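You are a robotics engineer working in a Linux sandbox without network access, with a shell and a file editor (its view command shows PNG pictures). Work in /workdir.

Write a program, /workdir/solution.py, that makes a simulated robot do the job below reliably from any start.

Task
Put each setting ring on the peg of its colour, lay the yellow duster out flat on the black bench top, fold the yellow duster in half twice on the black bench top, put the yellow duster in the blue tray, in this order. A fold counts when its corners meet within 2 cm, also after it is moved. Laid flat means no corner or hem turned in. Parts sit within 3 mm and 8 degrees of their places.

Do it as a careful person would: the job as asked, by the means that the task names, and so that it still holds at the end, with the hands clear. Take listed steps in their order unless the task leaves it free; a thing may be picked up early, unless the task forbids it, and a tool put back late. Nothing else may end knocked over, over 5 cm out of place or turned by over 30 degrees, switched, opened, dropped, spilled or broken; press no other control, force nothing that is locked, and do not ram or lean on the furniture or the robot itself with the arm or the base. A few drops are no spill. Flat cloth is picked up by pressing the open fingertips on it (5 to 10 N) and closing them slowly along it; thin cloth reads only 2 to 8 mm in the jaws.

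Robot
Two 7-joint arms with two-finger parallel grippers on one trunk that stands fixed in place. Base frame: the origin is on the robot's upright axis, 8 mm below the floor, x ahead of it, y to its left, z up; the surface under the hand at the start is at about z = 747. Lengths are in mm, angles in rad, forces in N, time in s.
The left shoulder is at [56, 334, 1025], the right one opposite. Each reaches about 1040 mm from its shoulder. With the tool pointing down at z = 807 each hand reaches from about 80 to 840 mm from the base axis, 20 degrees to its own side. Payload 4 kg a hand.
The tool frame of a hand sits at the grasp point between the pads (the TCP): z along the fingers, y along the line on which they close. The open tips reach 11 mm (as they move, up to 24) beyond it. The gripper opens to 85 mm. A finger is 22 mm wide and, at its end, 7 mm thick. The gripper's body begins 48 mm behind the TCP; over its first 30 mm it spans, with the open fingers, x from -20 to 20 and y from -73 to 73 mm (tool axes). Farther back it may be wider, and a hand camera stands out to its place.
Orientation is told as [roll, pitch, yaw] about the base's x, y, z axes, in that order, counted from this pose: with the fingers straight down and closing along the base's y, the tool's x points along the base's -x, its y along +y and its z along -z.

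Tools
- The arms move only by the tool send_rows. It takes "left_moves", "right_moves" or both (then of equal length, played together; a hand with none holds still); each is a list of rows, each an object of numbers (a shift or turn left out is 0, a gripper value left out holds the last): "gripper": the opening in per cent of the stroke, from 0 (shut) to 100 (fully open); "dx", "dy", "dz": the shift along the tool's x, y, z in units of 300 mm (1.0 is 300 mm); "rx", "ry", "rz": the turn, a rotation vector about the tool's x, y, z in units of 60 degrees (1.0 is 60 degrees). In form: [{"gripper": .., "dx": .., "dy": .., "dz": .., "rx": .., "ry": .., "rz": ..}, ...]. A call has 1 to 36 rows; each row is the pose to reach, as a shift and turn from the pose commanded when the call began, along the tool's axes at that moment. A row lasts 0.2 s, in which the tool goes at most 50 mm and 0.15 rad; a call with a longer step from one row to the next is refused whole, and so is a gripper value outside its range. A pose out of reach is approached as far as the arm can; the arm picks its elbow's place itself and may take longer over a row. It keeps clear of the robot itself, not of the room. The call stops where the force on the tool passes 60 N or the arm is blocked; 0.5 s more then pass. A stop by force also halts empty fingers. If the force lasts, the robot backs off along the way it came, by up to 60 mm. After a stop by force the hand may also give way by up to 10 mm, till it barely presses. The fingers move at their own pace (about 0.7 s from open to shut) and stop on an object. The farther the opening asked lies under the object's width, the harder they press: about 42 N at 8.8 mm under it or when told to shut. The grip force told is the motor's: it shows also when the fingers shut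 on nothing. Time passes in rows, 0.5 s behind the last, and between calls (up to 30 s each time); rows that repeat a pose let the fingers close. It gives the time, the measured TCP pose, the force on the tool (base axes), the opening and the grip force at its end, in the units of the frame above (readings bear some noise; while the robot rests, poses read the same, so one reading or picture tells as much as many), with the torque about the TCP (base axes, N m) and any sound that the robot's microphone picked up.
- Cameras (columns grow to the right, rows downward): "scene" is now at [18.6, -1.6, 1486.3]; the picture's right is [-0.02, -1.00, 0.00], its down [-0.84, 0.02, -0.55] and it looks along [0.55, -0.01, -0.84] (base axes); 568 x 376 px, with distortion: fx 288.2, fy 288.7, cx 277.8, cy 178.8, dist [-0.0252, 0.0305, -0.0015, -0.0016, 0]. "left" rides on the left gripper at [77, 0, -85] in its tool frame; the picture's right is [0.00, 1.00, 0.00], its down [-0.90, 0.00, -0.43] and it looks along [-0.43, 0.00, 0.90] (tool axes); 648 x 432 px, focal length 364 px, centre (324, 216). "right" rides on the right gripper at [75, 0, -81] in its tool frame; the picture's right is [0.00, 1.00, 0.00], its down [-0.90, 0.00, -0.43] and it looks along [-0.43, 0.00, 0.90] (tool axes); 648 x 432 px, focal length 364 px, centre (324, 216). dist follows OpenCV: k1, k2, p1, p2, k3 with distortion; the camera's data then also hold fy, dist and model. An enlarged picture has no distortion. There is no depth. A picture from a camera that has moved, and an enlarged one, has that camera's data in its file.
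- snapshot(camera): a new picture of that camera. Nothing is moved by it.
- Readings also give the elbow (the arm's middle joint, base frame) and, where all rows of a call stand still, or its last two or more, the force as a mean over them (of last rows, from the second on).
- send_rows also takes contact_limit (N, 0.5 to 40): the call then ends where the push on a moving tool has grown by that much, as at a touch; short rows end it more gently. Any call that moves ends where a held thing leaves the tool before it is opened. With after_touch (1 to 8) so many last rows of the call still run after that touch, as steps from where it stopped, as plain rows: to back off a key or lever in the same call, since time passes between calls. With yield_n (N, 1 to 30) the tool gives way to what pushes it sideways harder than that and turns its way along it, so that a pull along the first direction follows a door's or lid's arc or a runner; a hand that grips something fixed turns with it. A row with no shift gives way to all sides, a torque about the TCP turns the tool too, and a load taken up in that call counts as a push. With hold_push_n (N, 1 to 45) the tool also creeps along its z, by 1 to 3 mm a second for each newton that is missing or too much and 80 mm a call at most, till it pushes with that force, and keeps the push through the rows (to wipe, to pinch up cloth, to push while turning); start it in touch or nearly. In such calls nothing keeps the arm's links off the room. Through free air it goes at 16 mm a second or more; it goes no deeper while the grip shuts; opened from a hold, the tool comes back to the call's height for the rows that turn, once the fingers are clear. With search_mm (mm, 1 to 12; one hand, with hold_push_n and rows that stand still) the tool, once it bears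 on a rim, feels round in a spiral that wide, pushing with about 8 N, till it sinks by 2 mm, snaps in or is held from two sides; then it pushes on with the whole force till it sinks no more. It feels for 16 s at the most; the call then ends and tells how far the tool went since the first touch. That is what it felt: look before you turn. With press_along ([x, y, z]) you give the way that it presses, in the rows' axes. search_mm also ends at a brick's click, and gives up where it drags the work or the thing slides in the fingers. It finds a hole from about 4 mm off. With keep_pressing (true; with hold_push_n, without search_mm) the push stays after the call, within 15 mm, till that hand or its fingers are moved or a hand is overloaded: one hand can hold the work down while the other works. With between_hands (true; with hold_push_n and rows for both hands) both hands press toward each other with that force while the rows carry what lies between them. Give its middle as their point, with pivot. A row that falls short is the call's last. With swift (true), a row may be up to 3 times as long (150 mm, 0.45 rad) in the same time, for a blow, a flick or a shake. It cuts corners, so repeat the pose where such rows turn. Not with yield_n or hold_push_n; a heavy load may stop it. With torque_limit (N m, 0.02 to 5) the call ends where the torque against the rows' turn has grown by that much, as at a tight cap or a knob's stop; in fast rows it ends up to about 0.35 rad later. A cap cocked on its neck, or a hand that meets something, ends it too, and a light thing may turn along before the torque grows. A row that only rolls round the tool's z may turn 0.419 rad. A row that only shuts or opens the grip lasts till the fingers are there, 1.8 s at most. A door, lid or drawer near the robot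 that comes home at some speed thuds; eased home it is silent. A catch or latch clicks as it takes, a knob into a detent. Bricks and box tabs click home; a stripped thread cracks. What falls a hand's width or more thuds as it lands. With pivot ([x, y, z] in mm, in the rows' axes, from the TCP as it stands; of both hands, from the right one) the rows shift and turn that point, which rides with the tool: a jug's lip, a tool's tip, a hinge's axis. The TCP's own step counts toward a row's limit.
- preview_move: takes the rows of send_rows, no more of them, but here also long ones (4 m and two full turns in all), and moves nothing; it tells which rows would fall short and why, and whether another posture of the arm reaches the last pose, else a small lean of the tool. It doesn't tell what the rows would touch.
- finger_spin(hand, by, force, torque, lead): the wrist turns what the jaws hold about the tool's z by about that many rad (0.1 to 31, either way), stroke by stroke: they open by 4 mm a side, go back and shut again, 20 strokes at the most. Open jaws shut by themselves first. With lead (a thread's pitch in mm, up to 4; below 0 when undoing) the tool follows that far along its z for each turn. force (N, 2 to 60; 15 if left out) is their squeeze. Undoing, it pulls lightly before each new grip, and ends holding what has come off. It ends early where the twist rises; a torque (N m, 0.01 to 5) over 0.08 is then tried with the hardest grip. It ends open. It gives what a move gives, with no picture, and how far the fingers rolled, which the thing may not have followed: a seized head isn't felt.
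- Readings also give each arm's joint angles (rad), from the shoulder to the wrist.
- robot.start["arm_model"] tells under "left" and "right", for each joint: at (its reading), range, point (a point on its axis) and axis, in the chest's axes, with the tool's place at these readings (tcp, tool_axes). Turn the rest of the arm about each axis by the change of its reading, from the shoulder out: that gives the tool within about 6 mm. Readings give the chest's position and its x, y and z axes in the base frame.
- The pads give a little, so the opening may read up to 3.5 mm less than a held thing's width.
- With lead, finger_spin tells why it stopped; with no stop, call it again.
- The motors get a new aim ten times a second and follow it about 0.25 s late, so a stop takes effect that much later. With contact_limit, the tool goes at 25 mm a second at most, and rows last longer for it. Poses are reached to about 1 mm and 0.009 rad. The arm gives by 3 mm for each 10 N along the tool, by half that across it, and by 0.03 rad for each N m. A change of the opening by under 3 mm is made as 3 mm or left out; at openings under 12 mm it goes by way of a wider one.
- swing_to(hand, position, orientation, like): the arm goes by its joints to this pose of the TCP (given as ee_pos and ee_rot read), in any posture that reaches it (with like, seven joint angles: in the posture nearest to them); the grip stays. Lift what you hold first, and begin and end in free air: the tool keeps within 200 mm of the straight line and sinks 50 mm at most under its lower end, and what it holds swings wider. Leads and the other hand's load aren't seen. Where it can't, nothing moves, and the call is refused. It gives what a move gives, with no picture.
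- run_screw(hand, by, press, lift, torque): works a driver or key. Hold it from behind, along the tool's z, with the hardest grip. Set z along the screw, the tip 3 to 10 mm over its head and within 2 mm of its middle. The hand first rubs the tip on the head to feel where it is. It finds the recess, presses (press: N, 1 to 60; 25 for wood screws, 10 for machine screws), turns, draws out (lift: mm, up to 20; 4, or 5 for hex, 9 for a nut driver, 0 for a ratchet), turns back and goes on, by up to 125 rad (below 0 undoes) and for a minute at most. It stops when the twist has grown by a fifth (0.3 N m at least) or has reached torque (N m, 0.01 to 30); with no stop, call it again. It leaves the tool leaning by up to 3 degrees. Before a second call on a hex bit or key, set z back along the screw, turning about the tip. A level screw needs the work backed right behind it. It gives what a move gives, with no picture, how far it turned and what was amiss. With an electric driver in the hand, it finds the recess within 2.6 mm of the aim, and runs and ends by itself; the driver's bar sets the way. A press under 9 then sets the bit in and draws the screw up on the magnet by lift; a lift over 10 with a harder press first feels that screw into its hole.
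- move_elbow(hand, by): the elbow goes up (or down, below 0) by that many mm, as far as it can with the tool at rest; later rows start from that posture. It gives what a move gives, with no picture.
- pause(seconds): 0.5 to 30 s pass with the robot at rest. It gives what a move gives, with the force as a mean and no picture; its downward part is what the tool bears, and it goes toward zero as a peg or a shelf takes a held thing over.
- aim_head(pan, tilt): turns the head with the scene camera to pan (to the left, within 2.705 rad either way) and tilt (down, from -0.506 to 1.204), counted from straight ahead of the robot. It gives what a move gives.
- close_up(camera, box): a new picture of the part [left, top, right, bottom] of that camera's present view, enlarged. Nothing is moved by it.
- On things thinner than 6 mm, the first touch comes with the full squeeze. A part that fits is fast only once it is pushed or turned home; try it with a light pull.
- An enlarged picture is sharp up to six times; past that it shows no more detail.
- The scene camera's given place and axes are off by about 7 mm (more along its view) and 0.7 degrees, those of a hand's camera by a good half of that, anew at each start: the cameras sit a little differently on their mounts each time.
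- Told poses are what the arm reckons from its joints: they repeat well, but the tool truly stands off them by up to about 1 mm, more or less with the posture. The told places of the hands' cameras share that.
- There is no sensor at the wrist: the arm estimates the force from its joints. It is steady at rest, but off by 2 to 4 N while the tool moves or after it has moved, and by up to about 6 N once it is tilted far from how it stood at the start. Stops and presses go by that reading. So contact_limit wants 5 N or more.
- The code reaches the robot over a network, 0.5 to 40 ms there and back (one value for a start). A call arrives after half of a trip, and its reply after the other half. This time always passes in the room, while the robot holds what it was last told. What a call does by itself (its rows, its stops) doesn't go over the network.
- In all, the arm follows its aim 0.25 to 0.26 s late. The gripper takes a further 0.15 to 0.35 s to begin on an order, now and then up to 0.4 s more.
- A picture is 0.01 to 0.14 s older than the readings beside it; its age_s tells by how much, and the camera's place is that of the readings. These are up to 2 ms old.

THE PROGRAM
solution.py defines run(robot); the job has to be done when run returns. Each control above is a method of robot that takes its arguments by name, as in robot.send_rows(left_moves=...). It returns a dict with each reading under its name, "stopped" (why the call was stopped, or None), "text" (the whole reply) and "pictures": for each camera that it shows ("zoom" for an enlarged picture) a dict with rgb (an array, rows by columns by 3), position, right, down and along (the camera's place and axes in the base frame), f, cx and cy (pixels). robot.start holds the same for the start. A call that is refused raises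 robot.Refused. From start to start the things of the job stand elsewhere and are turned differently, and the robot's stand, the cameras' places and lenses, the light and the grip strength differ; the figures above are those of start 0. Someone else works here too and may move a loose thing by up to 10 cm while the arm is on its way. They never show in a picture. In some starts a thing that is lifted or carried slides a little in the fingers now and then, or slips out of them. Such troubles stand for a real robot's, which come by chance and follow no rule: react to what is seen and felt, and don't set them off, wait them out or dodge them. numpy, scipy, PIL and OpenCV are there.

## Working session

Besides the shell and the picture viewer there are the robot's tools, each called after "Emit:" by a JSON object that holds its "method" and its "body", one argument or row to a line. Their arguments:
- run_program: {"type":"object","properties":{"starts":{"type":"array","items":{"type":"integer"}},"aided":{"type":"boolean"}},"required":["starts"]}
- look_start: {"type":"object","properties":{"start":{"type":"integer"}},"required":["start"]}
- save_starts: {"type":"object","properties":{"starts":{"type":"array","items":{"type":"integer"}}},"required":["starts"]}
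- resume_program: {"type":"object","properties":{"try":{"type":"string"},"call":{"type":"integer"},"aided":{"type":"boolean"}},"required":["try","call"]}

Start 0 reads:
t: 0.0
left_ee_pos: [461.5, 287.4, 1053.3]
left_ee_rot: [0.0, -0.002, 0.002]
left_contact_force: [0.0, 0.0, 0.0]
left_torque: [0.0, 0.0, 0.0]
left_width: 85.2
left_finger_force: 0.1
left_joint angles: [-0.744, 0.651, -1.506, 1.539, 0.649, 1.555, 2.384]
left_elbow: [236.0, 506.9, 1363.9]
right_ee_pos: [458.1, -41.6, 990.4]
right_ee_rot: [0.002, 0.0, 0.0]
right_contact_force: [0.0, 0.0, 0.0]
right_torque: [0.0, 0.0, 0.0]
right_width: 85.2
right_finger_force: 0.1
right_joint angles: [0.41, 0.503, -0.344, 1.407, 0.171, 1.26, 2.374]
right_elbow: [247.0, -255.1, 1393.9]
chest position: [-0.2, -0.1, 1024.7]
chest axes: [[1.0, 0.0, 0.0], [0.0, 1.0, 0.0], [0.0, 0.0, 1.0]]
head pan, tilt: [-0.021, 0.991]
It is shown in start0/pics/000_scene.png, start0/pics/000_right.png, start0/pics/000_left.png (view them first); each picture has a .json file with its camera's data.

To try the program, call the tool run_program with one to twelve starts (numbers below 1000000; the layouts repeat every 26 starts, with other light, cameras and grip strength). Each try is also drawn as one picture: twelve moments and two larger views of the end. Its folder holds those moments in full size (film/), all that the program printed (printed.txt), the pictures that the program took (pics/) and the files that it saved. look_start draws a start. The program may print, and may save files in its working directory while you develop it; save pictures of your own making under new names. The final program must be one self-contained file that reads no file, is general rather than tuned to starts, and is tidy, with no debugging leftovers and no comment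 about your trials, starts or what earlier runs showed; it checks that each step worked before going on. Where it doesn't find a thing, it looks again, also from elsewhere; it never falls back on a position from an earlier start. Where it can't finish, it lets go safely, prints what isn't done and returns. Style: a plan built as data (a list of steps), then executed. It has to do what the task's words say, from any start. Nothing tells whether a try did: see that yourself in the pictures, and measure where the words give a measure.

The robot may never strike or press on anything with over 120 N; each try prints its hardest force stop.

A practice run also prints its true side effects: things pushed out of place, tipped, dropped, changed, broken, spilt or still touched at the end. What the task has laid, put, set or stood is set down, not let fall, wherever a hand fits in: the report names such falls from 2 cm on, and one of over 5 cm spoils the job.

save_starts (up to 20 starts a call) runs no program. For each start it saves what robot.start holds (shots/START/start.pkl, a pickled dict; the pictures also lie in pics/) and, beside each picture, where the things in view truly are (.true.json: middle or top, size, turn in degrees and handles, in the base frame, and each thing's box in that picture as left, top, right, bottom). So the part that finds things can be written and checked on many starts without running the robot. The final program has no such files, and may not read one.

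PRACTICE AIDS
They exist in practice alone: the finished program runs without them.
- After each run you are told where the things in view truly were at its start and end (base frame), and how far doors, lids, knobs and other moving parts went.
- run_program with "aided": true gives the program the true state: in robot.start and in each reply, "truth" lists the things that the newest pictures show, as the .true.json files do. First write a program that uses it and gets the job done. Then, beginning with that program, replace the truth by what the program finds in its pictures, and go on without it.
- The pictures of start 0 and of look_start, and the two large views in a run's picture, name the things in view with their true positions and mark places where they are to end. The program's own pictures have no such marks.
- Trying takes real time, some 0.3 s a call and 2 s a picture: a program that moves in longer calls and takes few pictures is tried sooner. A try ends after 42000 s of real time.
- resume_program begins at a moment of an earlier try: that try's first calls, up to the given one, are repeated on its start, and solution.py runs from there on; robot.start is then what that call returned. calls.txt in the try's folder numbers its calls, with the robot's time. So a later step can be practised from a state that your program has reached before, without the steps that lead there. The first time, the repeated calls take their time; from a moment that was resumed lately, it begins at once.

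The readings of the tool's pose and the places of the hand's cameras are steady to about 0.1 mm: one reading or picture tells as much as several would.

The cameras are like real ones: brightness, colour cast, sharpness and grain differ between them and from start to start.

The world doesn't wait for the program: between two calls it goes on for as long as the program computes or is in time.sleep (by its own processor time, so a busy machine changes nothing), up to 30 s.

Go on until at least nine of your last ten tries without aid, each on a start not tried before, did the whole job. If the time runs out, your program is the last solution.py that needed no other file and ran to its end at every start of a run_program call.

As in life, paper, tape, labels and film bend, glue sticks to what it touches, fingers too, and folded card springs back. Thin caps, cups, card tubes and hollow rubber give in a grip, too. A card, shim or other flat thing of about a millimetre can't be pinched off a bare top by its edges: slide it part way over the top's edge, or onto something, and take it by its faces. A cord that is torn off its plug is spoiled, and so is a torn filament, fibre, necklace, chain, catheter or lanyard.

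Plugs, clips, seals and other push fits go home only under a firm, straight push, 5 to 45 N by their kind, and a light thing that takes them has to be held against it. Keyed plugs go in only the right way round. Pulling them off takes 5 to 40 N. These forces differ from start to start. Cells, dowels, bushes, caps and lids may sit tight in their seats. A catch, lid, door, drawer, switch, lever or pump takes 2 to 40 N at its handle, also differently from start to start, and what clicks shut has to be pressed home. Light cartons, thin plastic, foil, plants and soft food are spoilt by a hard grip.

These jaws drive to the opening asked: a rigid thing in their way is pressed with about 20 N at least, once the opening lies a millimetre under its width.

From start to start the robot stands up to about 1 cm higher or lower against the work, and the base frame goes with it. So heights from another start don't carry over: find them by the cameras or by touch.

```bash
cd /workdir; ls -laR . | head -50; cat start0/pics/*.json; nproc; free -g; python3 -c "import cv2, scipy, numpy; print(cv2.__version__, scipy.__version__, numpy.__version__)"
```

```text
.:
total 16
drwxr-xr-x  4 agent agent 4096 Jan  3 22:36 .
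drwxr-xr-x 22 root  root  4096 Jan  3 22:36 ..
drwxr-xr-x  2 agent agent 4096 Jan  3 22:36 pics
drwxr-xr-x  3 agent agent 4096 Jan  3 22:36 start0

./pics:
total 8
drwxr-xr-x 2 agent agent 4096 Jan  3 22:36 .
drwxr-xr-x 4 agent agent 4096 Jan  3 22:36 ..

./start0:
total 12
drwxr-xr-x 3 agent agent 4096 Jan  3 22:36 .
drwxr-xr-x 4 agent agent 4096 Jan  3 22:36 ..
drwxr-xr-x 2 agent agent 4096 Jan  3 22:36 pics

./start0/pics:
total 1004
drwxr-xr-x 2 agent agent   4096 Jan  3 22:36 .
drwxr-xr-x 3 agent agent   4096 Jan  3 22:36 ..
-rw-r--r-- 1 agent agent    191 Jan  1  1970 000_left.json
-rw-r--r-- 1 agent agent 382720 Jan  1  1970 000_left.png
-rw-r--r-- 1 agent agent    192 Jan  1  1970 000_right.json
-rw-r--r-- 1 agent agent 300804 Jan  1  1970 000_right.png
-rw-r--r-- 1 agent agent    274 Jan  1  1970 000_scene.json
-rw-r--r-- 1 agent agent 318405 Jan  1  1970 000_scene.png
{"position": [383.7, 288.5, 1137.8], "right": [-0.0008, 1.0, 0.0006], "down": [0.902, 0.0006, 0.4317], "along": [0.4317, 0.0009, -0.902], "f": 364.2, "cx": 324.0, "cy": 216.0, "age_s": 0.089}{"position": [382.3, -42.0, 1072.1], "right": [0.0008, 1.0, 0.002], "down": [0.9023, -0.0016, 0.4312], "along": [0.4312, 0.0015, -0.9023], "f": 364.2, "cx": 324.0, "cy": 216.0, "age_s": 0.095}{"position": [18.6, -1.6, 1486.3], "right": [-0.0209, -0.9998, 0.0], "down": [-0.837, 0.0175, -0.5469], "along": [0.5468, -0.0115, -0.8372], "f": 288.2, "cx": 277.8, "cy": 178.8, "fy": 288.7, "dist": [-0.0252, 0.0305, -0.0015, -0.0016, 0], "model": "radial", "age_s": 0.092}2
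               total        used        free      shared  buff/cache   available
Mem:               3           0           3           0           0           3
Swap:              0           0           0
4.12.0 1.16.1 2.3.5
```

View /workdir/start0/pics/000_scene.png

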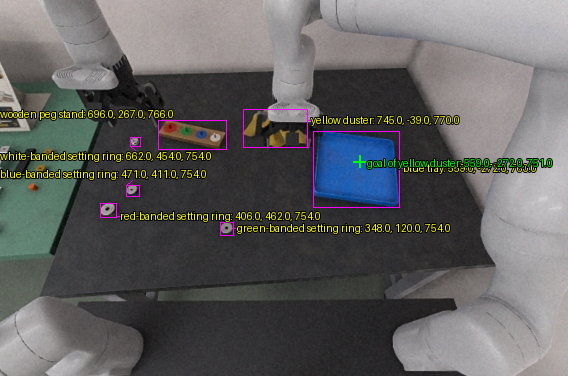

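View /workdir/start0/pics/000_right.png

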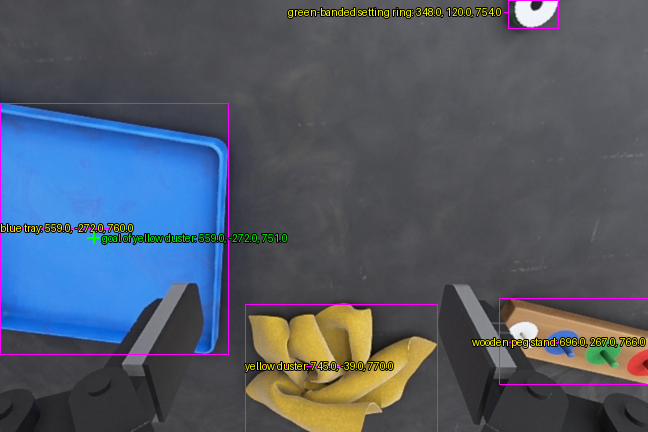

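View /workdir/start0/pics/000_left.png

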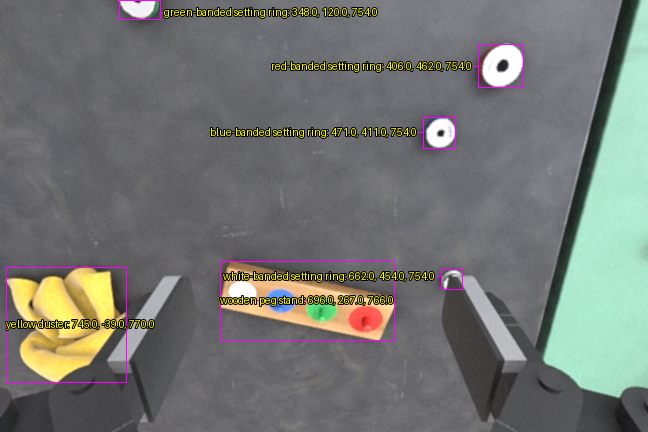

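Emit:
{"method": "save_starts", "body": {
  "starts": [0,1,2,3,4,5,6,7,8,9,10,11,12,13,14,15]
}}

```text
shots/0: start.pkl, pics/000_scene.true.json, pics/000_right.true.json, pics/000_left.true.json
shots/1: start.pkl, pics/000_scene.true.json, pics/000_right.true.json, pics/000_left.true.json
shots/2: start.pkl, pics/000_scene.true.json, pics/000_right.true.json, pics/000_left.true.json
shots/3: start.pkl, pics/000_scene.true.json, pics/000_right.true.json, pics/000_left.true.json
shots/4: start.pkl, pics/000_scene.true.json, pics/000_right.true.json, pics/000_left.true.json
shots/5: start.pkl, pics/000_scene.true.json, pics/000_right.true.json, pics/000_left.true.json
shots/6: start.pkl, pics/000_scene.true.json, pics/000_right.true.json, pics/000_left.true.json
shots/7: start.pkl, pics/000_scene.true.json, pics/000_right.true.json, pics/000_left.true.json
shots/8: start.pkl, pics/000_scene.true.json, pics/000_right.true.json, pics/000_left.true.json
shots/9: start.pkl, pics/000_scene.true.json, pics/000_right.true.json, pics/000_left.true.json
shots/10: start.pkl, pics/000_scene.true.json, pics/000_right.true.json, pics/000_left.true.json
shots/11: start.pkl, pics/000_scene.true.json, pics/000_right.true.json, pics/000_left.true.json
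shots/12: start.pkl, pics/000_scene.true.json, pics/000_right.true.json, pics/000_left.true.json
shots/13: start.pkl, pics/000_scene.true.json, pics/000_right.true.json, pics/000_left.true.json
shots/14: start.pkl, pics/000_scene.true.json, pics/000_right.true.json, pics/000_left.true.json
shots/15: start.pkl, pics/000_scene.true.json, pics/000_right.true.json, pics/000_left.true.json
```

```bash
cd /workdir; ls -R shots/0; cat shots/0/pics/000_scene.true.json; python3 -c "
import pickle
s=pickle.load(open('shots/0/start.pkl','rb'))
for k,v in s.items():
    if k=='pictures':
        for c,p in v.items(): print(c,{a:(b.shape if a=='rgb' else b) for a,b in p.items()})
    else: print(k,repr(v))
"
```

```text
shots/0:
pics
start.pkl

shots/0/pics:
000_left.json
000_left.png
000_left.true.json
000_right.json
000_right.png
000_right.true.json
000_scene.json
000_scene.png
000_scene.true.json
{"time_s": 0.0, "things": [{"name": "wooden peg stand", "centre": [696.0, 267.0, 766.0], "size": [220.0, 64.0, 38.0], "yaw": 75.0, "tilt": 0, "foot_top_z": [747.0, 785.0], "box": [158, 120, 226, 149]}, {"name": "white-banded setting ring", "centre": [662.0, 454.0, 754.0], "size": [26.0, 26.0, 14.0], "yaw": 118.0, "tilt": 0, "foot_top_z": [747.0, 761.0], "box": [130, 137, 140, 146]}, {"name": "blue-banded setting ring", "centre": [471.0, 411.0, 754.0], "size": [30.0, 30.0, 14.0], "yaw": -167.0, "tilt": 0, "foot_top_z": [747.0, 761.0], "box": [126, 185, 139, 196]}, {"name": "green-banded setting ring", "centre": [348.0, 120.0, 754.0], "size": [32.0, 32.0, 14.0], "yaw": -132.0, "tilt": 0, "foot_top_z": [747.0, 761.0], "box": [220, 222, 233, 235]}, {"name": "red-banded setting ring", "centre": [406.0, 462.0, 754.0], "size": [38.0, 38.0, 14.0], "yaw": -8.0, "tilt": 0, "foot_top_z": [747.0, 761.0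], "box": [100, 203, 116, 217]}, {"name": "yellow duster", "centre": [745.0, -39.0, 770.0], "corners": [[795.0, 55.0, 758.0], [707.0, 97.0, 748.0], [665.0, -128.0, 748.0], [781.0, -142.0, 754.0]], "top_z": 831.0, "own_corners": [[665.0, 9.0, 748.0], [665.0, -128.0, 748.0], [812.0, -10.0, 774.0], [707.0, 97.0, 748.0]], "lies_open": 0.23, "box": [243, 109, 307, 147]}, {"name": "black bench top", "top": [636.0, -14.0, 747.0], "size": [1190.0, 840.0], "yaw": -86.0}, {"name": "tray", "top": [559.0, -272.0, 751.0], "size": [244.0, 244.0], "yaw": -99.0}, {"name": "blue tray", "centre": [559.0, -272.0, 760.0], "size": [250.0, 250.0, 25.0], "yaw": -99.0, "tilt": 0, "foot_top_z": [747.0, 772.0], "box": [313, 131, 399, 207]}]}stopped None
text 't: 0.0\nleft_ee_pos: [461.5, 287.4, 1053.3]\nleft_ee_rot: [0.0, -0.002, 0.002]\nleft_contact_force: [0.0, 0.0, 0.0]\nleft_torque: [0.0, 0.0, 0.0]\nleft_width: 85.2\nleft_finger_force: 0.1\nleft_joint angles: [-0.744, 0.651, -1.506, 1.539, 0.649, 1.555, 2.384]\nleft_elbow: [236.0, 506.9, 1363.9]\nright_ee_pos: [458.1, -41.6, 990.4]\nright_ee_rot: [0.002, 0.0, 0.0]\nright_contact_force: [0.0, 0.0, 0.0]\nright_torque: [0.0, 0.0, 0.0]\nright_width: 85.2\nright_finger_force: 0.1\nright_joint angles: [0.41, 0.503, -0.344, 1.407, 0.171, 1.26, 2.374]\nright_elbow: [247.0, -255.1, 1393.9]\nchest position: [-0.2, -0.1, 1024.7]\nchest axes: [[1.0, 0.0, 0.0], [0.0, 1.0, 0.0], [0.0, 0.0, 1.0]]\nhead pan, tilt: [-0.021, 0.991]'
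t 0.0
left_ee_pos [461.5, 287.4, 1053.3]
left_ee_rot [0.0, -0.002, 0.002]
left_contact_force [0.0, 0.0, 0.0]
left_torque [0.0, 0.0, 0.0]
left_width 85.2
left_finger_force 0.1
left_joint angles [-0.744, 0.651, -1.506, 1.539, 0.649, 1.555, 2.384]
left_elbow [236.0, 506.9, 1363.9]
right_ee_pos [458.1, -41.6, 990.4]
right_ee_rot [0.002, 0.0, 0.0]
right_contact_force [0.0, 0.0, 0.0]
right_torque [0.0, 0.0, 0.0]
right_width 85.2
right_finger_force 0.1
right_joint angles [0.41, 0.503, -0.344, 1.407, 0.171, 1.26, 2.374]
right_elbow [247.0, -255.1, 1393.9]
chest position [-0.2, -0.1, 1024.7]
chest axes [[1.0, 0.0, 0.0], [0.0, 1.0, 0.0], [0.0, 0.0, 1.0]]
head pan, tilt [-0.021, 0.991]
scene {'position': array([  18.6,   -1.6, 1486.3]), 'right': array([-0.0209, -0.9998,  0.    ]), 'down': array([-0.837 ,  0.0175, -0.5469]), 'along': array([ 0.5468, -0.0115, -0.8372]), 'f': 288.2, 'cx': 277.8, 'cy': 178.8, 'fy': 288.7, 'dist': array([-0.0252,  0.0305, -0.0015, -0.0016,  0.    ]), 'model': 'radial', 'age_s': 0.092, 'rgb': (376, 568, 3)}
right {'position': array([ 382.3,  -42. , 1072.1]), 'right': array([8.e-04, 1.e+00, 2.e-03]), 'down': array([ 0.9023, -0.0016,  0.4312]), 'along': array([ 0.4312,  0.0015, -0.9023]), 'f': 364.2, 'cx': 324.0, 'cy': 216.0, 'age_s': 0.095, 'rgb': (432, 648, 3)}
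left {'position': array([ 383.7,  288.5, 1137.8]), 'right': array([-8.e-04,  1.e+00,  6.e-04]), 'down': array([9.020e-01, 6.000e-04, 4.317e-01]), 'along': array([ 4.317e-01,  9.000e-04, -9.020e-01]), 'f': 364.2, 'cx': 324.0, 'cy': 216.0, 'age_s': 0.089, 'rgb': (432, 648, 3)}
arm_model {'left': {'at': [-0.74403, 0.65031, -1.50604, 1.53938, 0.64961, 1.55544, 2.38429], 'range': [[-3.05433, 3.05433], [-2.19911, 2.19911], [-3.05433, 3.05433], [0.03491, 2.53073], [-3.05433, 3.05433], [-2.04204, 2.04204], [-3.05433, 3.05433]], 'point': [[60.0, 330.0, -128.4], [56.4, 334.0, 0.0], [145.8, 424.9, 167.4], [236.0, 507.4, 338.7], [384.2, 360.7, 339.6], [461.1, 287.9, 338.1], [461.2, 287.7, 170.7]], 'axis': [[0.0, 0.0, -1.0], [-0.6772, 0.7358, 0.0], [0.4455, 0.41, 0.7959], [0.5405, 0.5855, -0.6042], [0.7274, -0.6861, -0.0142], [0.6862, 0.7274, 0.0007], [0.0013, -0.0003, -1.0]], 'slides': [False, False, False, False, False, False, False], 'tcp': [461.4, 287.7, 28.6], 'tool_axes': [[-1.0, -0.001, -0.0013], [-0.001, 1.0, -0.0003], [0.0013, -0.0003, -1.0]]}, 'right': {'at': [0.4105, 0.50335, -0.344, 1.40656, 0.17104, 1.2596, 2.37382], 'range': [[-3.05433, 3.05433], [-2.19911, 2.19911], [-3.05433, 3.05433], [0.03491, 2.53073], [-3.05433, 3.05433], [-2.04204, 2.04204], [-3.05433, 3.05433]], 'point': [[60.0, -330.0, -128.4], [62.1, -334.9, 0.0], [157.7, -300.3, 184.3], [246.7, -255.0, 369.6], [385.4, -112.5, 307.1], [457.9, -42.3, 274.8], [457.9, -41.9, 107.4]], 'axis': [[0.0, 0.0, 1.0], [-0.399, 0.9169, 0.0], [-0.4423, -0.1925, -0.876], [-0.6466, 0.7453, 0.1627], [-0.6855, -0.6612, 0.3048], [-0.6941, 0.7198, 0.0006], [-0.0007, -0.0015, 1.0]], 'slides': [False, False, False, False, False, False, False], 'tcp': [458.0, -41.7, -34.7], 'tool_axes': [[-1.0, 0.0006, -0.0007], [0.0006, 1.0, 0.0015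], [0.0007, 0.0015, -1.0]]}}
```

```bash
cd /workdir; mkdir -p tools tmp; cat > tools/mont.py <<'E'
import sys,cv2,numpy as np
def mont(ims,cols,out,scale=1.0,labels=None):
    ims=[cv2.imread(i) if isinstance(i,str) else i for i in ims]
    h=max(i.shape[0] for i in ims);w=max(i.shape[1] for i in ims)
    rows=(len(ims)+cols-1)//cols
    M=np.zeros((rows*h,cols*w,3),np.uint8)
    for k,i in enumerate(ims):
        i=i.copy()
        if labels: cv2.putText(i,str(labels[k]),(5,20),0,0.6,(0,255,255),2)
        M[k//cols*h:k//cols*h+i.shape[0],k%cols*w:k%cols*w+i.shape[1]]=i
    if scale!=1: M=cv2.resize(M,None,fx=scale,fy=scale,interpolation=cv2.INTER_AREA if scale<1 else cv2.INTER_CUBIC)
    cv2.imwrite(out,M)
if __name__=='__main__':
    mont(sys.argv[4:],int(sys.argv[2]),sys.argv[1],float(sys.argv[3]),labels=['/'.join(a.split('/')[-3:]) for a in sys.argv[4:]])
E
python3 tools/mont.py tmp/a.png 3 1 shots/{0..8}/pics/000_scene.png; python3 tools/mont.py tmp/b.png 3 1 shots/{9..15}/pics/000_scene.png
python3 -c "
import json
for s in range(16):
    d={}
    for c in ['scene','left','right']:
        t=json.load(open(f'shots/{s}/pics/000_{c}.true.json'))
        for o in (t if isinstance(t,list) else t['things']): d[o['name']]=o
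    print(s)
    for n,o in d.items(): print('  ',{k:v for k,v in o.items() if k!='box'})
"
```

```text
0
   {'name': 'wooden peg stand', 'centre': [696.0, 267.0, 766.0], 'size': [220.0, 64.0, 38.0], 'yaw': 75.0, 'tilt': 0, 'foot_top_z': [747.0, 785.0]}
   {'name': 'white-banded setting ring', 'centre': [662.0, 454.0, 754.0], 'size': [26.0, 26.0, 14.0], 'yaw': 118.0, 'tilt': 0, 'foot_top_z': [747.0, 761.0]}
   {'name': 'blue-banded setting ring', 'centre': [471.0, 411.0, 754.0], 'size': [30.0, 30.0, 14.0], 'yaw': -167.0, 'tilt': 0, 'foot_top_z': [747.0, 761.0]}
   {'name': 'green-banded setting ring', 'centre': [348.0, 120.0, 754.0], 'size': [32.0, 32.0, 14.0], 'yaw': -132.0, 'tilt': 0, 'foot_top_z': [747.0, 761.0]}
   {'name': 'red-banded setting ring', 'centre': [406.0, 462.0, 754.0], 'size': [38.0, 38.0, 14.0], 'yaw': -8.0, 'tilt': 0, 'foot_top_z': [747.0, 761.0]}
   {'name': 'yellow duster', 'centre': [745.0, -39.0, 770.0], 'corners': [[795.0, 55.0, 758.0], [707.0, 97.0, 748.0], [665.0, -128.0, 748.0], [781.0, -142.0, 754.0]], 'top_z': 831.0, 'own_corners': [[665.0, 9.0, 748.0], [665.0, -128.0, 748.0], [812.0, -10.0, 774.0], [707.0, 97.0, 748.0]], 'lies_open': 0.23}
   {'name': 'black bench top', 'top': [636.0, -14.0, 747.0], 'size': [1190.0, 840.0], 'yaw': -86.0}
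   {'name': 'tray', 'top': [559.0, -272.0, 751.0], 'size': [244.0, 244.0], 'yaw': -99.0}
   {'name': 'blue tray', 'centre': [559.0, -272.0, 760.0], 'size': [250.0, 250.0, 25.0], 'yaw': -99.0, 'tilt': 0, 'foot_top_z': [747.0, 772.0]}
1
   {'name': 'wooden peg stand', 'centre': [647.0, 88.0, 753.0], 'size': [220.0, 64.0, 38.0], 'yaw': -159.0, 'tilt': 0, 'foot_top_z': [734.0, 772.0]}
   {'name': 'white-banded setting ring', 'centre': [449.0, 249.0, 741.0], 'size': [26.0, 26.0, 14.0], 'yaw': -54.0, 'tilt': 0, 'foot_top_z': [734.0, 748.0]}
   {'name': 'blue-banded setting ring', 'centre': [354.0, 320.0, 741.0], 'size': [30.0, 30.0, 14.0], 'yaw': 133.0, 'tilt': 0, 'foot_top_z': [734.0, 748.0]}
   {'name': 'green-banded setting ring', 'centre': [613.0, 334.0, 741.0], 'size': [32.0, 32.0, 14.0], 'yaw': -107.0, 'tilt': 0, 'foot_top_z': [734.0, 748.0]}
   {'name': 'red-banded setting ring', 'centre': [864.0, 133.0, 741.0], 'size': [38.0, 38.0, 14.0], 'yaw': 12.0, 'tilt': 0, 'foot_top_z': [734.0, 748.0]}
   {'name': 'yellow duster', 'centre': [693.0, -189.0, 756.0], 'corners': [[776.0, -106.0, 744.0], [594.0, -131.0, 744.0], [582.0, -246.0, 734.0], [762.0, -264.0, 736.0]], 'top_z': 814.0, 'own_corners': [[619.0, -131.0, 734.0], [582.0, -246.0, 734.0], [770.0, -194.0, 736.0], [721.0, -86.0, 734.0]], 'lies_open': 0.23}
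   {'name': 'black bench top', 'top': [629.0, -133.0, 734.0], 'size': [1190.0, 840.0], 'yaw': -92.0}
   {'name': 'tray', 'top': [598.0, -478.0, 738.0], 'size': [244.0, 244.0], 'yaw': -122.0}
2
   {'name': 'wooden peg stand', 'centre': [708.0, 314.0, 762.0], 'size': [220.0, 64.0, 38.0], 'yaw': 77.0, 'tilt': 0, 'foot_top_z': [743.0, 781.0]}
   {'name': 'white-banded setting ring', 'centre': [381.0, 311.0, 750.0], 'size': [26.0, 26.0, 14.0], 'yaw': 66.0, 'tilt': 0, 'foot_top_z': [743.0, 757.0]}
   {'name': 'blue-banded setting ring', 'centre': [580.0, 163.0, 750.0], 'size': [30.0, 30.0, 14.0], 'yaw': 99.0, 'tilt': 0, 'foot_top_z': [743.0, 757.0]}
   {'name': 'green-banded setting ring', 'centre': [480.0, 262.0, 750.0], 'size': [32.0, 32.0, 14.0], 'yaw': 164.0, 'tilt': 0, 'foot_top_z': [743.0, 757.0]}
   {'name': 'red-banded setting ring', 'centre': [471.0, 157.0, 750.0], 'size': [38.0, 38.0, 14.0], 'yaw': 156.0, 'tilt': 0, 'foot_top_z': [743.0, 757.0]}
   {'name': 'yellow duster', 'centre': [744.0, 46.0, 767.0], 'corners': [[843.0, 112.0, 746.0], [660.0, 119.0, 757.0], [650.0, -27.0, 744.0], [788.0, -41.0, 744.0]], 'top_z': 816.0, 'own_corners': [[683.0, 96.0, 747.0], [650.0, -27.0, 744.0], [785.0, 75.0, 816.0], [795.0, 161.0, 744.0]], 'lies_open': 0.22}
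   {'name': 'black bench top', 'top': [672.0, -27.0, 743.0], 'size': [1190.0, 840.0], 'yaw': -86.0}
   {'name': 'tray', 'top': [607.0, -284.0, 747.0], 'size': [244.0, 244.0], 'yaw': -85.0}
   {'name': 'blue tray', 'centre': [607.0, -284.0, 756.0], 'size': [250.0, 250.0, 25.0], 'yaw': -85.0, 'tilt': 0, 'foot_top_z': [743.0, 768.0]}
   {'name': 'orange rubber stop', 'centre': [507.0, 687.0, 752.0], 'size': [16.0, 16.0, 17.0], 'yaw': -86.0, 'tilt': 0, 'foot_top_z': [743.0, 760.0]}
   {'name': 'brass thumb nut', 'centre': [637.0, 697.0, 751.0], 'size': [26.0, 26.0, 16.0], 'yaw': -86.0, 'tilt': 0, 'foot_top_z': [743.0, 759.0]}
   {'name': 'black clamp bar', 'centre': [597.0, 759.0, 748.0], 'size': [24.0, 114.0, 10.0], 'yaw': -87.0, 'tilt': 0, 'foot_top_z': [743.0, 753.0]}
3
   {'name': 'wooden peg stand', 'centre': [649.0, 282.0, 751.0], 'size': [220.0, 64.0, 38.0], 'yaw': 119.0, 'tilt': 0, 'foot_top_z': [732.0, 770.0]}
   {'name': 'white-banded setting ring', 'centre': [493.0, 508.0, 739.0], 'size': [26.0, 26.0, 14.0], 'yaw': 89.0, 'tilt': 0, 'foot_top_z': [732.0, 746.0]}
   {'name': 'blue-banded setting ring', 'centre': [476.0, 345.0, 739.0], 'size': [30.0, 30.0, 14.0], 'yaw': 65.0, 'tilt': 0, 'foot_top_z': [732.0, 746.0]}
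   {'name': 'green-banded setting ring', 'centre': [618.0, 474.0, 739.0], 'size': [32.0, 32.0, 14.0], 'yaw': 40.0, 'tilt': 0, 'foot_top_z': [732.0, 746.0]}
   {'name': 'red-banded setting ring', 'centre': [414.0, 344.0, 739.0], 'size': [38.0, 38.0, 14.0], 'yaw': 134.0, 'tilt': 0, 'foot_top_z': [732.0, 746.0]}
   {'name': 'yellow duster', 'centre': [741.0, -23.0, 754.0], 'corners': [[777.0, -115.0, 739.0], [760.0, 116.0, 745.0], [660.0, 32.0, 742.0], [662.0, -119.0, 733.0]], 'top_z': 796.0, 'own_corners': [[682.0, 19.0, 733.0], [662.0, -119.0, 733.0], [776.0, 4.0, 793.0], [758.0, 110.0, 733.0]], 'lies_open': 0.2}
   {'name': 'black bench top', 'top': [639.0, 21.0, 732.0], 'size': [1190.0, 840.0], 'yaw': -92.0}
   {'name': 'tray', 'top': [576.0, -284.0, 736.0], 'size': [244.0, 244.0], 'yaw': -91.0}
   {'name': 'blue tray', 'centre': [576.0, -284.0, 745.0], 'size': [250.0, 250.0, 25.0], 'yaw': -91.0, 'tilt': 0, 'foot_top_z': [732.0, 757.0]}
4
   {'name': 'wooden peg stand', 'centre': [756.0, 307.0, 758.0], 'size': [220.0, 64.0, 38.0], 'yaw': -103.0, 'tilt': 0, 'foot_top_z': [739.0, 777.0]}
   {'name': 'white-banded setting ring', 'centre': [636.0, 167.0, 746.0], 'size': [26.0, 26.0, 14.0], 'yaw': 34.0, 'tilt': 0, 'foot_top_z': [739.0, 753.0]}
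   {'name': 'blue-banded setting ring', 'centre': [582.0, 121.0, 746.0], 'size': [30.0, 30.0, 14.0], 'yaw': -87.0, 'tilt': 0, 'foot_top_z': [739.0, 753.0]}
   {'name': 'green-banded setting ring', 'centre': [509.0, 41.0, 746.0], 'size': [32.0, 32.0, 14.0], 'yaw': 97.0, 'tilt': 0, 'foot_top_z': [739.0, 753.0]}
   {'name': 'red-banded setting ring', 'centre': [538.0, 317.0, 746.0], 'size': [38.0, 38.0, 14.0], 'yaw': -87.0, 'tilt': 0, 'foot_top_z': [739.0, 753.0]}
   {'name': 'yellow duster', 'centre': [734.0, -12.0, 760.0], 'corners': [[801.0, -94.0, 741.0], [732.0, 133.0, 767.0], [618.0, 13.0, 740.0], [682.0, -128.0, 740.0]], 'top_z': 799.0, 'own_corners': [[618.0, 13.0, 740.0], [682.0, -128.0, 740.0], [766.0, 18.0, 796.0], [691.0, 137.0, 761.0]], 'lies_open': 0.22}
   {'name': 'black bench top', 'top': [691.0, -23.0, 739.0], 'size': [1190.0, 840.0], 'yaw': -84.0}
   {'name': 'tray', 'top': [611.0, -299.0, 743.0], 'size': [244.0, 244.0], 'yaw': -86.0}
   {'name': 'blue tray', 'centre': [611.0, -299.0, 751.0], 'size': [250.0, 250.0, 25.0], 'yaw': -86.0, 'tilt': 0, 'foot_top_z': [739.0, 764.0]}
5
   {'name': 'wooden peg stand', 'centre': [687.0, 196.0, 768.0], 'size': [220.0, 64.0, 38.0], 'yaw': 122.0, 'tilt': 0, 'foot_top_z': [749.0, 787.0]}
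   {'name': 'white-banded setting ring', 'centre': [386.0, 174.0, 756.0], 'size': [26.0, 26.0, 14.0], 'yaw': -158.0, 'tilt': 0, 'foot_top_z': [749.0, 763.0]}
   {'name': 'blue-banded setting ring', 'centre': [613.0, -3.0, 756.0], 'size': [30.0, 30.0, 14.0], 'yaw': -176.0, 'tilt': 0, 'foot_top_z': [749.0, 763.0]}
   {'name': 'green-banded setting ring', 'centre': [560.0, 192.0, 756.0], 'size': [32.0, 32.0, 14.0], 'yaw': -94.0, 'tilt': 0, 'foot_top_z': [749.0, 763.0]}
   {'name': 'red-banded setting ring', 'centre': [574.0, 353.0, 756.0], 'size': [38.0, 38.0, 14.0], 'yaw': 134.0, 'tilt': 0, 'foot_top_z': [749.0, 763.0]}
   {'name': 'yellow duster', 'centre': [712.0, -58.0, 767.0], 'corners': [[831.0, -38.0, 758.0], [649.0, 37.0, 749.0], [600.0, -51.0, 754.0], [660.0, -179.0, 749.0]], 'top_z': 813.0, 'own_corners': [[628.0, -46.0, 750.0], [660.0, -179.0, 749.0], [759.0, -29.0, 749.0], [649.0, 37.0, 749.0]], 'lies_open': 0.25}
   {'name': 'black bench top', 'top': [658.0, -97.0, 749.0], 'size': [1190.0, 840.0], 'yaw': -88.0}
   {'name': 'tray', 'top': [694.0, -447.0, 753.0], 'size': [244.0, 244.0], 'yaw': -123.0}
   {'name': 'blue tray', 'centre': [694.0, -447.0, 761.0], 'size': [250.0, 250.0, 25.0], 'yaw': -123.0, 'tilt': 0, 'foot_top_z': [749.0, 774.0]}
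6
   {'name': 'wooden peg stand', 'centre': [615.0, 225.0, 749.0], 'size': [220.0, 64.0, 38.0], 'yaw': -57.0, 'tilt': 0, 'foot_top_z': [730.0, 768.0]}
   {'name': 'white-banded setting ring', 'centre': [784.0, 464.0, 737.0], 'size': [26.0, 26.0, 14.0], 'yaw': 170.0, 'tilt': 0, 'foot_top_z': [730.0, 744.0]}
   {'name': 'blue-banded setting ring', 'centre': [593.0, 458.0, 737.0], 'size': [30.0, 30.0, 14.0], 'yaw': 163.0, 'tilt': 0, 'foot_top_z': [730.0, 744.0]}
   {'name': 'green-banded setting ring', 'centre': [483.0, 218.0, 737.0], 'size': [32.0, 32.0, 14.0], 'yaw': -155.0, 'tilt': 0, 'foot_top_z': [730.0, 744.0]}
   {'name': 'red-banded setting ring', 'centre': [539.0, 424.0, 737.0], 'size': [38.0, 38.0, 14.0], 'yaw': 0.0, 'tilt': 0, 'foot_top_z': [730.0, 744.0]}
   {'name': 'yellow duster', 'centre': [652.0, -13.0, 754.0], 'corners': [[712.0, -103.0, 733.0], [658.0, 107.0, 751.0], [618.0, 112.0, 734.0], [597.0, -118.0, 731.0]], 'top_z': 806.0, 'own_corners': [[585.0, 2.0, 731.0], [597.0, -118.0, 731.0], [722.0, -19.0, 731.0], [618.0, 112.0, 734.0]], 'lies_open': 0.19}
   {'name': 'black bench top', 'top': [641.0, 14.0, 730.0], 'size': [1190.0, 840.0], 'yaw': -92.0}
   {'name': 'tray', 'top': [628.0, -373.0, 734.0], 'size': [244.0, 244.0], 'yaw': -94.0}
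7
   {'name': 'wooden peg stand', 'centre': [637.0, 271.0, 764.0], 'size': [220.0, 64.0, 38.0], 'yaw': 76.0, 'tilt': 0, 'foot_top_z': [745.0, 783.0]}
   {'name': 'white-banded setting ring', 'centre': [523.0, -99.0, 752.0], 'size': [26.0, 26.0, 14.0], 'yaw': 31.0, 'tilt': 0, 'foot_top_z': [745.0, 759.0]}
   {'name': 'blue-banded setting ring', 'centre': [463.0, 214.0, 752.0], 'size': [30.0, 30.0, 14.0], 'yaw': 151.0, 'tilt': 0, 'foot_top_z': [745.0, 759.0]}
   {'name': 'green-banded setting ring', 'centre': [651.0, 96.0, 752.0], 'size': [32.0, 32.0, 14.0], 'yaw': 114.0, 'tilt': 0, 'foot_top_z': [745.0, 759.0]}
   {'name': 'red-banded setting ring', 'centre': [400.0, 47.0, 752.0], 'size': [38.0, 38.0, 14.0], 'yaw': 10.0, 'tilt': 0, 'foot_top_z': [745.0, 759.0]}
   {'name': 'yellow duster', 'centre': [773.0, -85.0, 763.0], 'corners': [[890.0, -111.0, 756.0], [750.0, 38.0, 746.0], [674.0, -68.0, 753.0], [678.0, -180.0, 746.0]], 'top_z': 802.0, 'own_corners': [[706.0, -46.0, 746.0], [678.0, -180.0, 746.0], [849.0, -76.0, 746.0], [750.0, 38.0, 746.0]], 'lies_open': 0.26}
   {'name': 'black bench top', 'top': [650.0, -135.0, 745.0], 'size': [1190.0, 840.0], 'yaw': -92.0}
   {'name': 'tray', 'top': [686.0, -510.0, 749.0], 'size': [244.0, 244.0], 'yaw': -107.0}
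8
   {'name': 'wooden peg stand', 'centre': [624.0, 130.0, 752.0], 'size': [220.0, 64.0, 38.0], 'yaw': -124.0, 'tilt': 0, 'foot_top_z': [733.0, 771.0]}
   {'name': 'white-banded setting ring', 'centre': [511.0, 290.0, 740.0], 'size': [26.0, 26.0, 14.0], 'yaw': -84.0, 'tilt': 0, 'foot_top_z': [733.0, 747.0]}
   {'name': 'blue-banded setting ring', 'centre': [461.0, 189.0, 740.0], 'size': [30.0, 30.0, 14.0], 'yaw': 108.0, 'tilt': 0, 'foot_top_z': [733.0, 747.0]}
   {'name': 'green-banded setting ring', 'centre': [716.0, 340.0, 740.0], 'size': [32.0, 32.0, 14.0], 'yaw': -166.0, 'tilt': 0, 'foot_top_z': [733.0, 747.0]}
   {'name': 'red-banded setting ring', 'centre': [413.0, 70.0, 740.0], 'size': [38.0, 38.0, 14.0], 'yaw': -103.0, 'tilt': 0, 'foot_top_z': [733.0, 747.0]}
   {'name': 'yellow duster', 'centre': [774.0, -171.0, 751.0], 'corners': [[861.0, -276.0, 742.0], [871.0, -85.0, 734.0], [694.0, -86.0, 734.0], [644.0, -203.0, 734.0]], 'top_z': 790.0, 'own_corners': [[715.0, -105.0, 735.0], [644.0, -203.0, 734.0], [850.0, -207.0, 734.0], [871.0, -85.0, 734.0]], 'lies_open': 0.28}
   {'name': 'black bench top', 'top': [651.0, -173.0, 733.0], 'size': [1190.0, 840.0], 'yaw': -96.0}
   {'name': 'tray', 'top': [638.0, -469.0, 737.0], 'size': [244.0, 244.0], 'yaw': -127.0}
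   {'name': 'blue tray', 'centre': [638.0, -469.0, 745.0], 'size': [250.0, 250.0, 25.0], 'yaw': -127.0, 'tilt': 0, 'foot_top_z': [733.0, 758.0]}
   {'name': 'orange rubber stop', 'centre': [611.0, 559.0, 741.0], 'size': [16.0, 16.0, 17.0], 'yaw': -96.0, 'tilt': 0, 'foot_top_z': [733.0, 750.0]}
9
   {'name': 'wooden peg stand', 'centre': [789.0, 281.0, 758.0], 'size': [220.0, 64.0, 38.0], 'yaw': 131.0, 'tilt': 0, 'foot_top_z': [739.0, 777.0]}
   {'name': 'white-banded setting ring', 'centre': [579.0, 310.0, 746.0], 'size': [26.0, 26.0, 14.0], 'yaw': -133.0, 'tilt': 0, 'foot_top_z': [739.0, 753.0]}
   {'name': 'blue-banded setting ring', 'centre': [624.0, 371.0, 746.0], 'size': [30.0, 30.0, 14.0], 'yaw': 71.0, 'tilt': 0, 'foot_top_z': [739.0, 753.0]}
   {'name': 'green-banded setting ring', 'centre': [484.0, 404.0, 746.0], 'size': [32.0, 32.0, 14.0], 'yaw': -122.0, 'tilt': 0, 'foot_top_z': [739.0, 753.0]}
   {'name': 'red-banded setting ring', 'centre': [524.0, -19.0, 746.0], 'size': [38.0, 38.0, 14.0], 'yaw': 67.0, 'tilt': 0, 'foot_top_z': [739.0, 753.0]}
   {'name': 'yellow duster', 'centre': [706.0, -18.0, 758.0], 'corners': [[783.0, 56.0, 743.0], [607.0, 46.0, 752.0], [592.0, -69.0, 739.0], [813.0, -65.0, 748.0]], 'top_z': 797.0, 'own_corners': [[628.0, 49.0, 740.0], [592.0, -69.0, 739.0], [768.0, -21.0, 740.0], [783.0, 56.0, 743.0]], 'lies_open': 0.25}
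   {'name': 'black bench top', 'top': [627.0, -67.0, 739.0], 'size': [1190.0, 840.0], 'yaw': -88.0}
   {'name': 'tray', 'top': [509.0, -389.0, 743.0], 'size': [244.0, 244.0], 'yaw': -57.0}
   {'name': 'blue tray', 'centre': [509.0, -389.0, 751.0], 'size': [250.0, 250.0, 25.0], 'yaw': -57.0, 'tilt': 0, 'foot_top_z': [739.0, 764.0]}
10
   {'name': 'wooden peg stand', 'centre': [558.0, 244.0, 753.0], 'size': [220.0, 64.0, 38.0], 'yaw': -180.0, 'tilt': 0, 'foot_top_z': [734.0, 772.0]}
   {'name': 'white-banded setting ring', 'centre': [577.0, 385.0, 741.0], 'size': [26.0, 26.0, 14.0], 'yaw': -27.0, 'tilt': 0, 'foot_top_z': [734.0, 748.0]}
   {'name': 'blue-banded setting ring', 'centre': [492.0, 14.0, 741.0], 'size': [30.0, 30.0, 14.0], 'yaw': 60.0, 'tilt': 0, 'foot_top_z': [734.0, 748.0]}
   {'name': 'green-banded setting ring', 'centre': [714.0, 307.0, 741.0], 'size': [32.0, 32.0, 14.0], 'yaw': -79.0, 'tilt': 0, 'foot_top_z': [734.0, 748.0]}
   {'name': 'red-banded setting ring', 'centre': [550.0, 140.0, 741.0], 'size': [38.0, 38.0, 14.0], 'yaw': 39.0, 'tilt': 0, 'foot_top_z': [734.0, 748.0]}
   {'name': 'yellow duster', 'centre': [778.0, -69.0, 753.0], 'corners': [[847.0, -148.0, 757.0], [816.0, 42.0, 735.0], [672.0, -33.0, 739.0], [706.0, -173.0, 734.0]], 'top_z': 801.0, 'own_corners': [[692.0, -46.0, 734.0], [706.0, -173.0, 734.0], [837.0, -49.0, 780.0], [783.0, 42.0, 740.0]], 'lies_open': 0.23}
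   {'name': 'black bench top', 'top': [635.0, -117.0, 734.0], 'size': [1190.0, 840.0], 'yaw': -94.0}
   {'name': 'tray', 'top': [637.0, -435.0, 738.0], 'size': [244.0, 244.0], 'yaw': -96.0}
   {'name': 'orange rubber stop', 'centre': [579.0, 614.0, 742.0], 'size': [16.0, 16.0, 17.0], 'yaw': -94.0, 'tilt': 0, 'foot_top_z': [734.0, 751.0]}
   {'name': 'brass thumb nut', 'centre': [454.0, 673.0, 742.0], 'size': [26.0, 26.0, 16.0], 'yaw': -94.0, 'tilt': 0, 'foot_top_z': [734.0, 750.0]}
   {'name': 'blue tray', 'centre': [637.0, -435.0, 746.0], 'size': [250.0, 250.0, 25.0], 'yaw': -96.0, 'tilt': 0, 'foot_top_z': [734.0, 759.0]}
   {'name': 'black clamp bar', 'centre': [679.0, 671.0, 739.0], 'size': [24.0, 114.0, 10.0], 'yaw': -95.0, 'tilt': 0, 'foot_top_z': [734.0, 744.0]}
11
   {'name': 'wooden peg stand', 'centre': [682.0, 263.0, 752.0], 'size': [220.0, 64.0, 38.0], 'yaw': 68.0, 'tilt': 0, 'foot_top_z': [733.0, 771.0]}
   {'name': 'white-banded setting ring', 'centre': [506.0, 71.0, 740.0], 'size': [26.0, 26.0, 14.0], 'yaw': 10.0, 'tilt': 0, 'foot_top_z': [733.0, 747.0]}
   {'name': 'blue-banded setting ring', 'centre': [537.0, -95.0, 740.0], 'size': [30.0, 30.0, 14.0], 'yaw': 19.0, 'tilt': 0, 'foot_top_z': [733.0, 747.0]}
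   {'name': 'green-banded setting ring', 'centre': [564.0, 229.0, 740.0], 'size': [32.0, 32.0, 14.0], 'yaw': 72.0, 'tilt': 0, 'foot_top_z': [733.0, 747.0]}
   {'name': 'red-banded setting ring', 'centre': [603.0, 61.0, 740.0], 'size': [38.0, 38.0, 14.0], 'yaw': -93.0, 'tilt': 0, 'foot_top_z': [733.0, 747.0]}
   {'name': 'yellow duster', 'centre': [796.0, -115.0, 752.0], 'corners': [[923.0, -140.0, 745.0], [815.0, -9.0, 745.0], [694.0, -67.0, 745.0], [719.0, -225.0, 734.0]], 'top_z': 793.0, 'own_corners': [[716.0, -72.0, 734.0], [719.0, -225.0, 734.0], [886.0, -114.0, 734.0], [744.0, -24.0, 734.0]], 'lies_open': 0.27}
   {'name': 'black bench top', 'top': [647.0, -167.0, 734.0], 'size': [1190.0, 840.0], 'yaw': -95.0}
   {'name': 'tray', 'top': [555.0, -392.0, 737.0], 'size': [244.0, 244.0], 'yaw': -100.0}
   {'name': 'blue tray', 'centre': [555.0, -392.0, 746.0], 'size': [250.0, 250.0, 25.0], 'yaw': -100.0, 'tilt': 0, 'foot_top_z': [733.0, 758.0]}
12
   {'name': 'wooden peg stand', 'centre': [757.0, 389.0, 769.0], 'size': [220.0, 64.0, 38.0], 'yaw': -76.0, 'tilt': 0, 'foot_top_z': [750.0, 788.0]}
   {'name': 'white-banded setting ring', 'centre': [715.0, 202.0, 757.0], 'size': [26.0, 26.0, 14.0], 'yaw': -180.0, 'tilt': 0, 'foot_top_z': [750.0, 764.0]}
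   {'name': 'blue-banded setting ring', 'centre': [570.0, 363.0, 757.0], 'size': [30.0, 30.0, 14.0], 'yaw': -45.0, 'tilt': 0, 'foot_top_z': [750.0, 764.0]}
   {'name': 'green-banded setting ring', 'centre': [647.0, 350.0, 757.0], 'size': [32.0, 32.0, 14.0], 'yaw': 65.0, 'tilt': 0, 'foot_top_z': [750.0, 764.0]}
   {'name': 'red-banded setting ring', 'centre': [567.0, 270.0, 757.0], 'size': [38.0, 38.0, 14.0], 'yaw': 100.0, 'tilt': 0, 'foot_top_z': [750.0, 764.0]}
   {'name': 'yellow duster', 'centre': [695.0, -7.0, 766.0], 'corners': [[772.0, 90.0, 751.0], [590.0, 53.0, 760.0], [589.0, -94.0, 751.0], [821.0, -59.0, 761.0]], 'top_z': 805.0, 'own_corners': [[616.0, 30.0, 757.0], [589.0, -94.0, 751.0], [783.0, -16.0, 751.0], [684.0, 111.0, 760.0]], 'lies_open': 0.31}
   {'name': 'black bench top', 'top': [639.0, 17.0, 750.0], 'size': [1190.0, 840.0], 'yaw': -88.0}
   {'name': 'tray', 'top': [721.0, -355.0, 754.0], 'size': [244.0, 244.0], 'yaw': -85.0}
   {'name': 'orange rubber stop', 'centre': [507.0, 738.0, 758.0], 'size': [16.0, 16.0, 17.0], 'yaw': -88.0, 'tilt': 0, 'foot_top_z': [750.0, 767.0]}
   {'name': 'brass thumb nut', 'centre': [572.0, 740.0, 758.0], 'size': [26.0, 26.0, 16.0], 'yaw': -88.0, 'tilt': 0, 'foot_top_z': [750.0, 766.0]}
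13
   {'name': 'wooden peg stand', 'centre': [698.0, 140.0, 749.0], 'size': [220.0, 64.0, 38.0], 'yaw': -162.0, 'tilt': 0, 'foot_top_z': [730.0, 768.0]}
   {'name': 'white-banded setting ring', 'centre': [560.0, 312.0, 737.0], 'size': [26.0, 26.0, 14.0], 'yaw': 52.0, 'tilt': 0, 'foot_top_z': [730.0, 744.0]}
   {'name': 'blue-banded setting ring', 'centre': [517.0, 112.0, 737.0], 'size': [30.0, 30.0, 14.0], 'yaw': 46.0, 'tilt': 0, 'foot_top_z': [730.0, 744.0]}
   {'name': 'green-banded setting ring', 'centre': [679.0, 366.0, 737.0], 'size': [32.0, 32.0, 14.0], 'yaw': 80.0, 'tilt': 0, 'foot_top_z': [730.0, 744.0]}
   {'name': 'red-banded setting ring', 'centre': [490.0, 339.0, 737.0], 'size': [38.0, 38.0, 14.0], 'yaw': -130.0, 'tilt': 0, 'foot_top_z': [730.0, 744.0]}
   {'name': 'yellow duster', 'centre': [702.0, -101.0, 748.0], 'corners': [[807.0, -143.0, 745.0], [763.0, -15.0, 735.0], [639.0, -11.0, 731.0], [655.0, -185.0, 755.0]], 'top_z': 784.0, 'own_corners': [[639.0, -11.0, 731.0], [596.0, -147.0, 731.0], [782.0, -119.0, 732.0], [683.0, 5.0, 731.0]], 'lies_open': 0.24}
   {'name': 'black bench top', 'top': [643.0, -55.0, 730.0], 'size': [1190.0, 840.0], 'yaw': -94.0}
   {'name': 'tray', 'top': [621.0, -309.0, 734.0], 'size': [244.0, 244.0], 'yaw': -96.0}
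   {'name': 'blue tray', 'centre': [621.0, -309.0, 743.0], 'size': [250.0, 250.0, 25.0], 'yaw': -96.0, 'tilt': 0, 'foot_top_z': [730.0, 755.0]}
14
   {'name': 'wooden peg stand', 'centre': [782.0, 269.0, 762.0], 'size': [220.0, 64.0, 38.0], 'yaw': -66.0, 'tilt': 0, 'foot_top_z': [743.0, 781.0]}
   {'name': 'white-banded setting ring', 'centre': [505.0, 34.0, 750.0], 'size': [26.0, 26.0, 14.0], 'yaw': -17.0, 'tilt': 0, 'foot_top_z': [743.0, 757.0]}
   {'name': 'blue-banded setting ring', 'centre': [599.0, 357.0, 750.0], 'size': [30.0, 30.0, 14.0], 'yaw': 52.0, 'tilt': 0, 'foot_top_z': [743.0, 757.0]}
   {'name': 'green-banded setting ring', 'centre': [665.0, 415.0, 750.0], 'size': [32.0, 32.0, 14.0], 'yaw': 0.0, 'tilt': 0, 'foot_top_z': [743.0, 757.0]}
   {'name': 'red-banded setting ring', 'centre': [473.0, 92.0, 750.0], 'size': [38.0, 38.0, 14.0], 'yaw': -71.0, 'tilt': 0, 'foot_top_z': [743.0, 757.0]}
   {'name': 'yellow duster', 'centre': [704.0, -37.0, 761.0], 'corners': [[822.0, -45.0, 759.0], [707.0, 117.0, 749.0], [601.0, -30.0, 750.0], [610.0, -136.0, 744.0]], 'top_z': 800.0, 'own_corners': [[630.0, -11.0, 744.0], [610.0, -136.0, 744.0], [755.0, -22.0, 744.0], [707.0, 117.0, 749.0]], 'lies_open': 0.27}
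   {'name': 'black bench top', 'top': [645.0, -54.0, 743.0], 'size': [1190.0, 840.0], 'yaw': -86.0}
   {'name': 'tray', 'top': [741.0, -383.0, 747.0], 'size': [244.0, 244.0], 'yaw': -81.0}
   {'name': 'blue tray', 'centre': [741.0, -383.0, 756.0], 'size': [250.0, 250.0, 25.0], 'yaw': -81.0, 'tilt': 0, 'foot_top_z': [743.0, 768.0]}
15
   {'name': 'wooden peg stand', 'centre': [697.0, 156.0, 763.0], 'size': [220.0, 64.0, 38.0], 'yaw': -121.0, 'tilt': 0, 'foot_top_z': [744.0, 782.0]}
   {'name': 'white-banded setting ring', 'centre': [588.0, 272.0, 751.0], 'size': [26.0, 26.0, 14.0], 'yaw': -135.0, 'tilt': 0, 'foot_top_z': [744.0, 758.0]}
   {'name': 'blue-banded setting ring', 'centre': [775.0, 367.0, 751.0], 'size': [30.0, 30.0, 14.0], 'yaw': 157.0, 'tilt': 0, 'foot_top_z': [744.0, 758.0]}
   {'name': 'green-banded setting ring', 'centre': [689.0, 320.0, 751.0], 'size': [32.0, 32.0, 14.0], 'yaw': -107.0, 'tilt': 0, 'foot_top_z': [744.0, 758.0]}
   {'name': 'red-banded setting ring', 'centre': [486.0, 267.0, 751.0], 'size': [38.0, 38.0, 14.0], 'yaw': 147.0, 'tilt': 0, 'foot_top_z': [744.0, 758.0]}
   {'name': 'yellow duster', 'centre': [761.0, -96.0, 766.0], 'corners': [[814.0, 3.0, 753.0], [685.0, -15.0, 745.0], [666.0, -175.0, 745.0], [801.0, -191.0, 753.0]], 'top_z': 824.0, 'own_corners': [[685.0, -15.0, 745.0], [666.0, -175.0, 745.0], [821.0, -80.0, 776.0], [776.0, 17.0, 745.0]], 'lies_open': 0.2}
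   {'name': 'black bench top', 'top': [712.0, -90.0, 744.0], 'size': [1190.0, 840.0], 'yaw': -94.0}
   {'name': 'tray', 'top': [717.0, -410.0, 748.0], 'size': [244.0, 244.0], 'yaw': -88.0}
```

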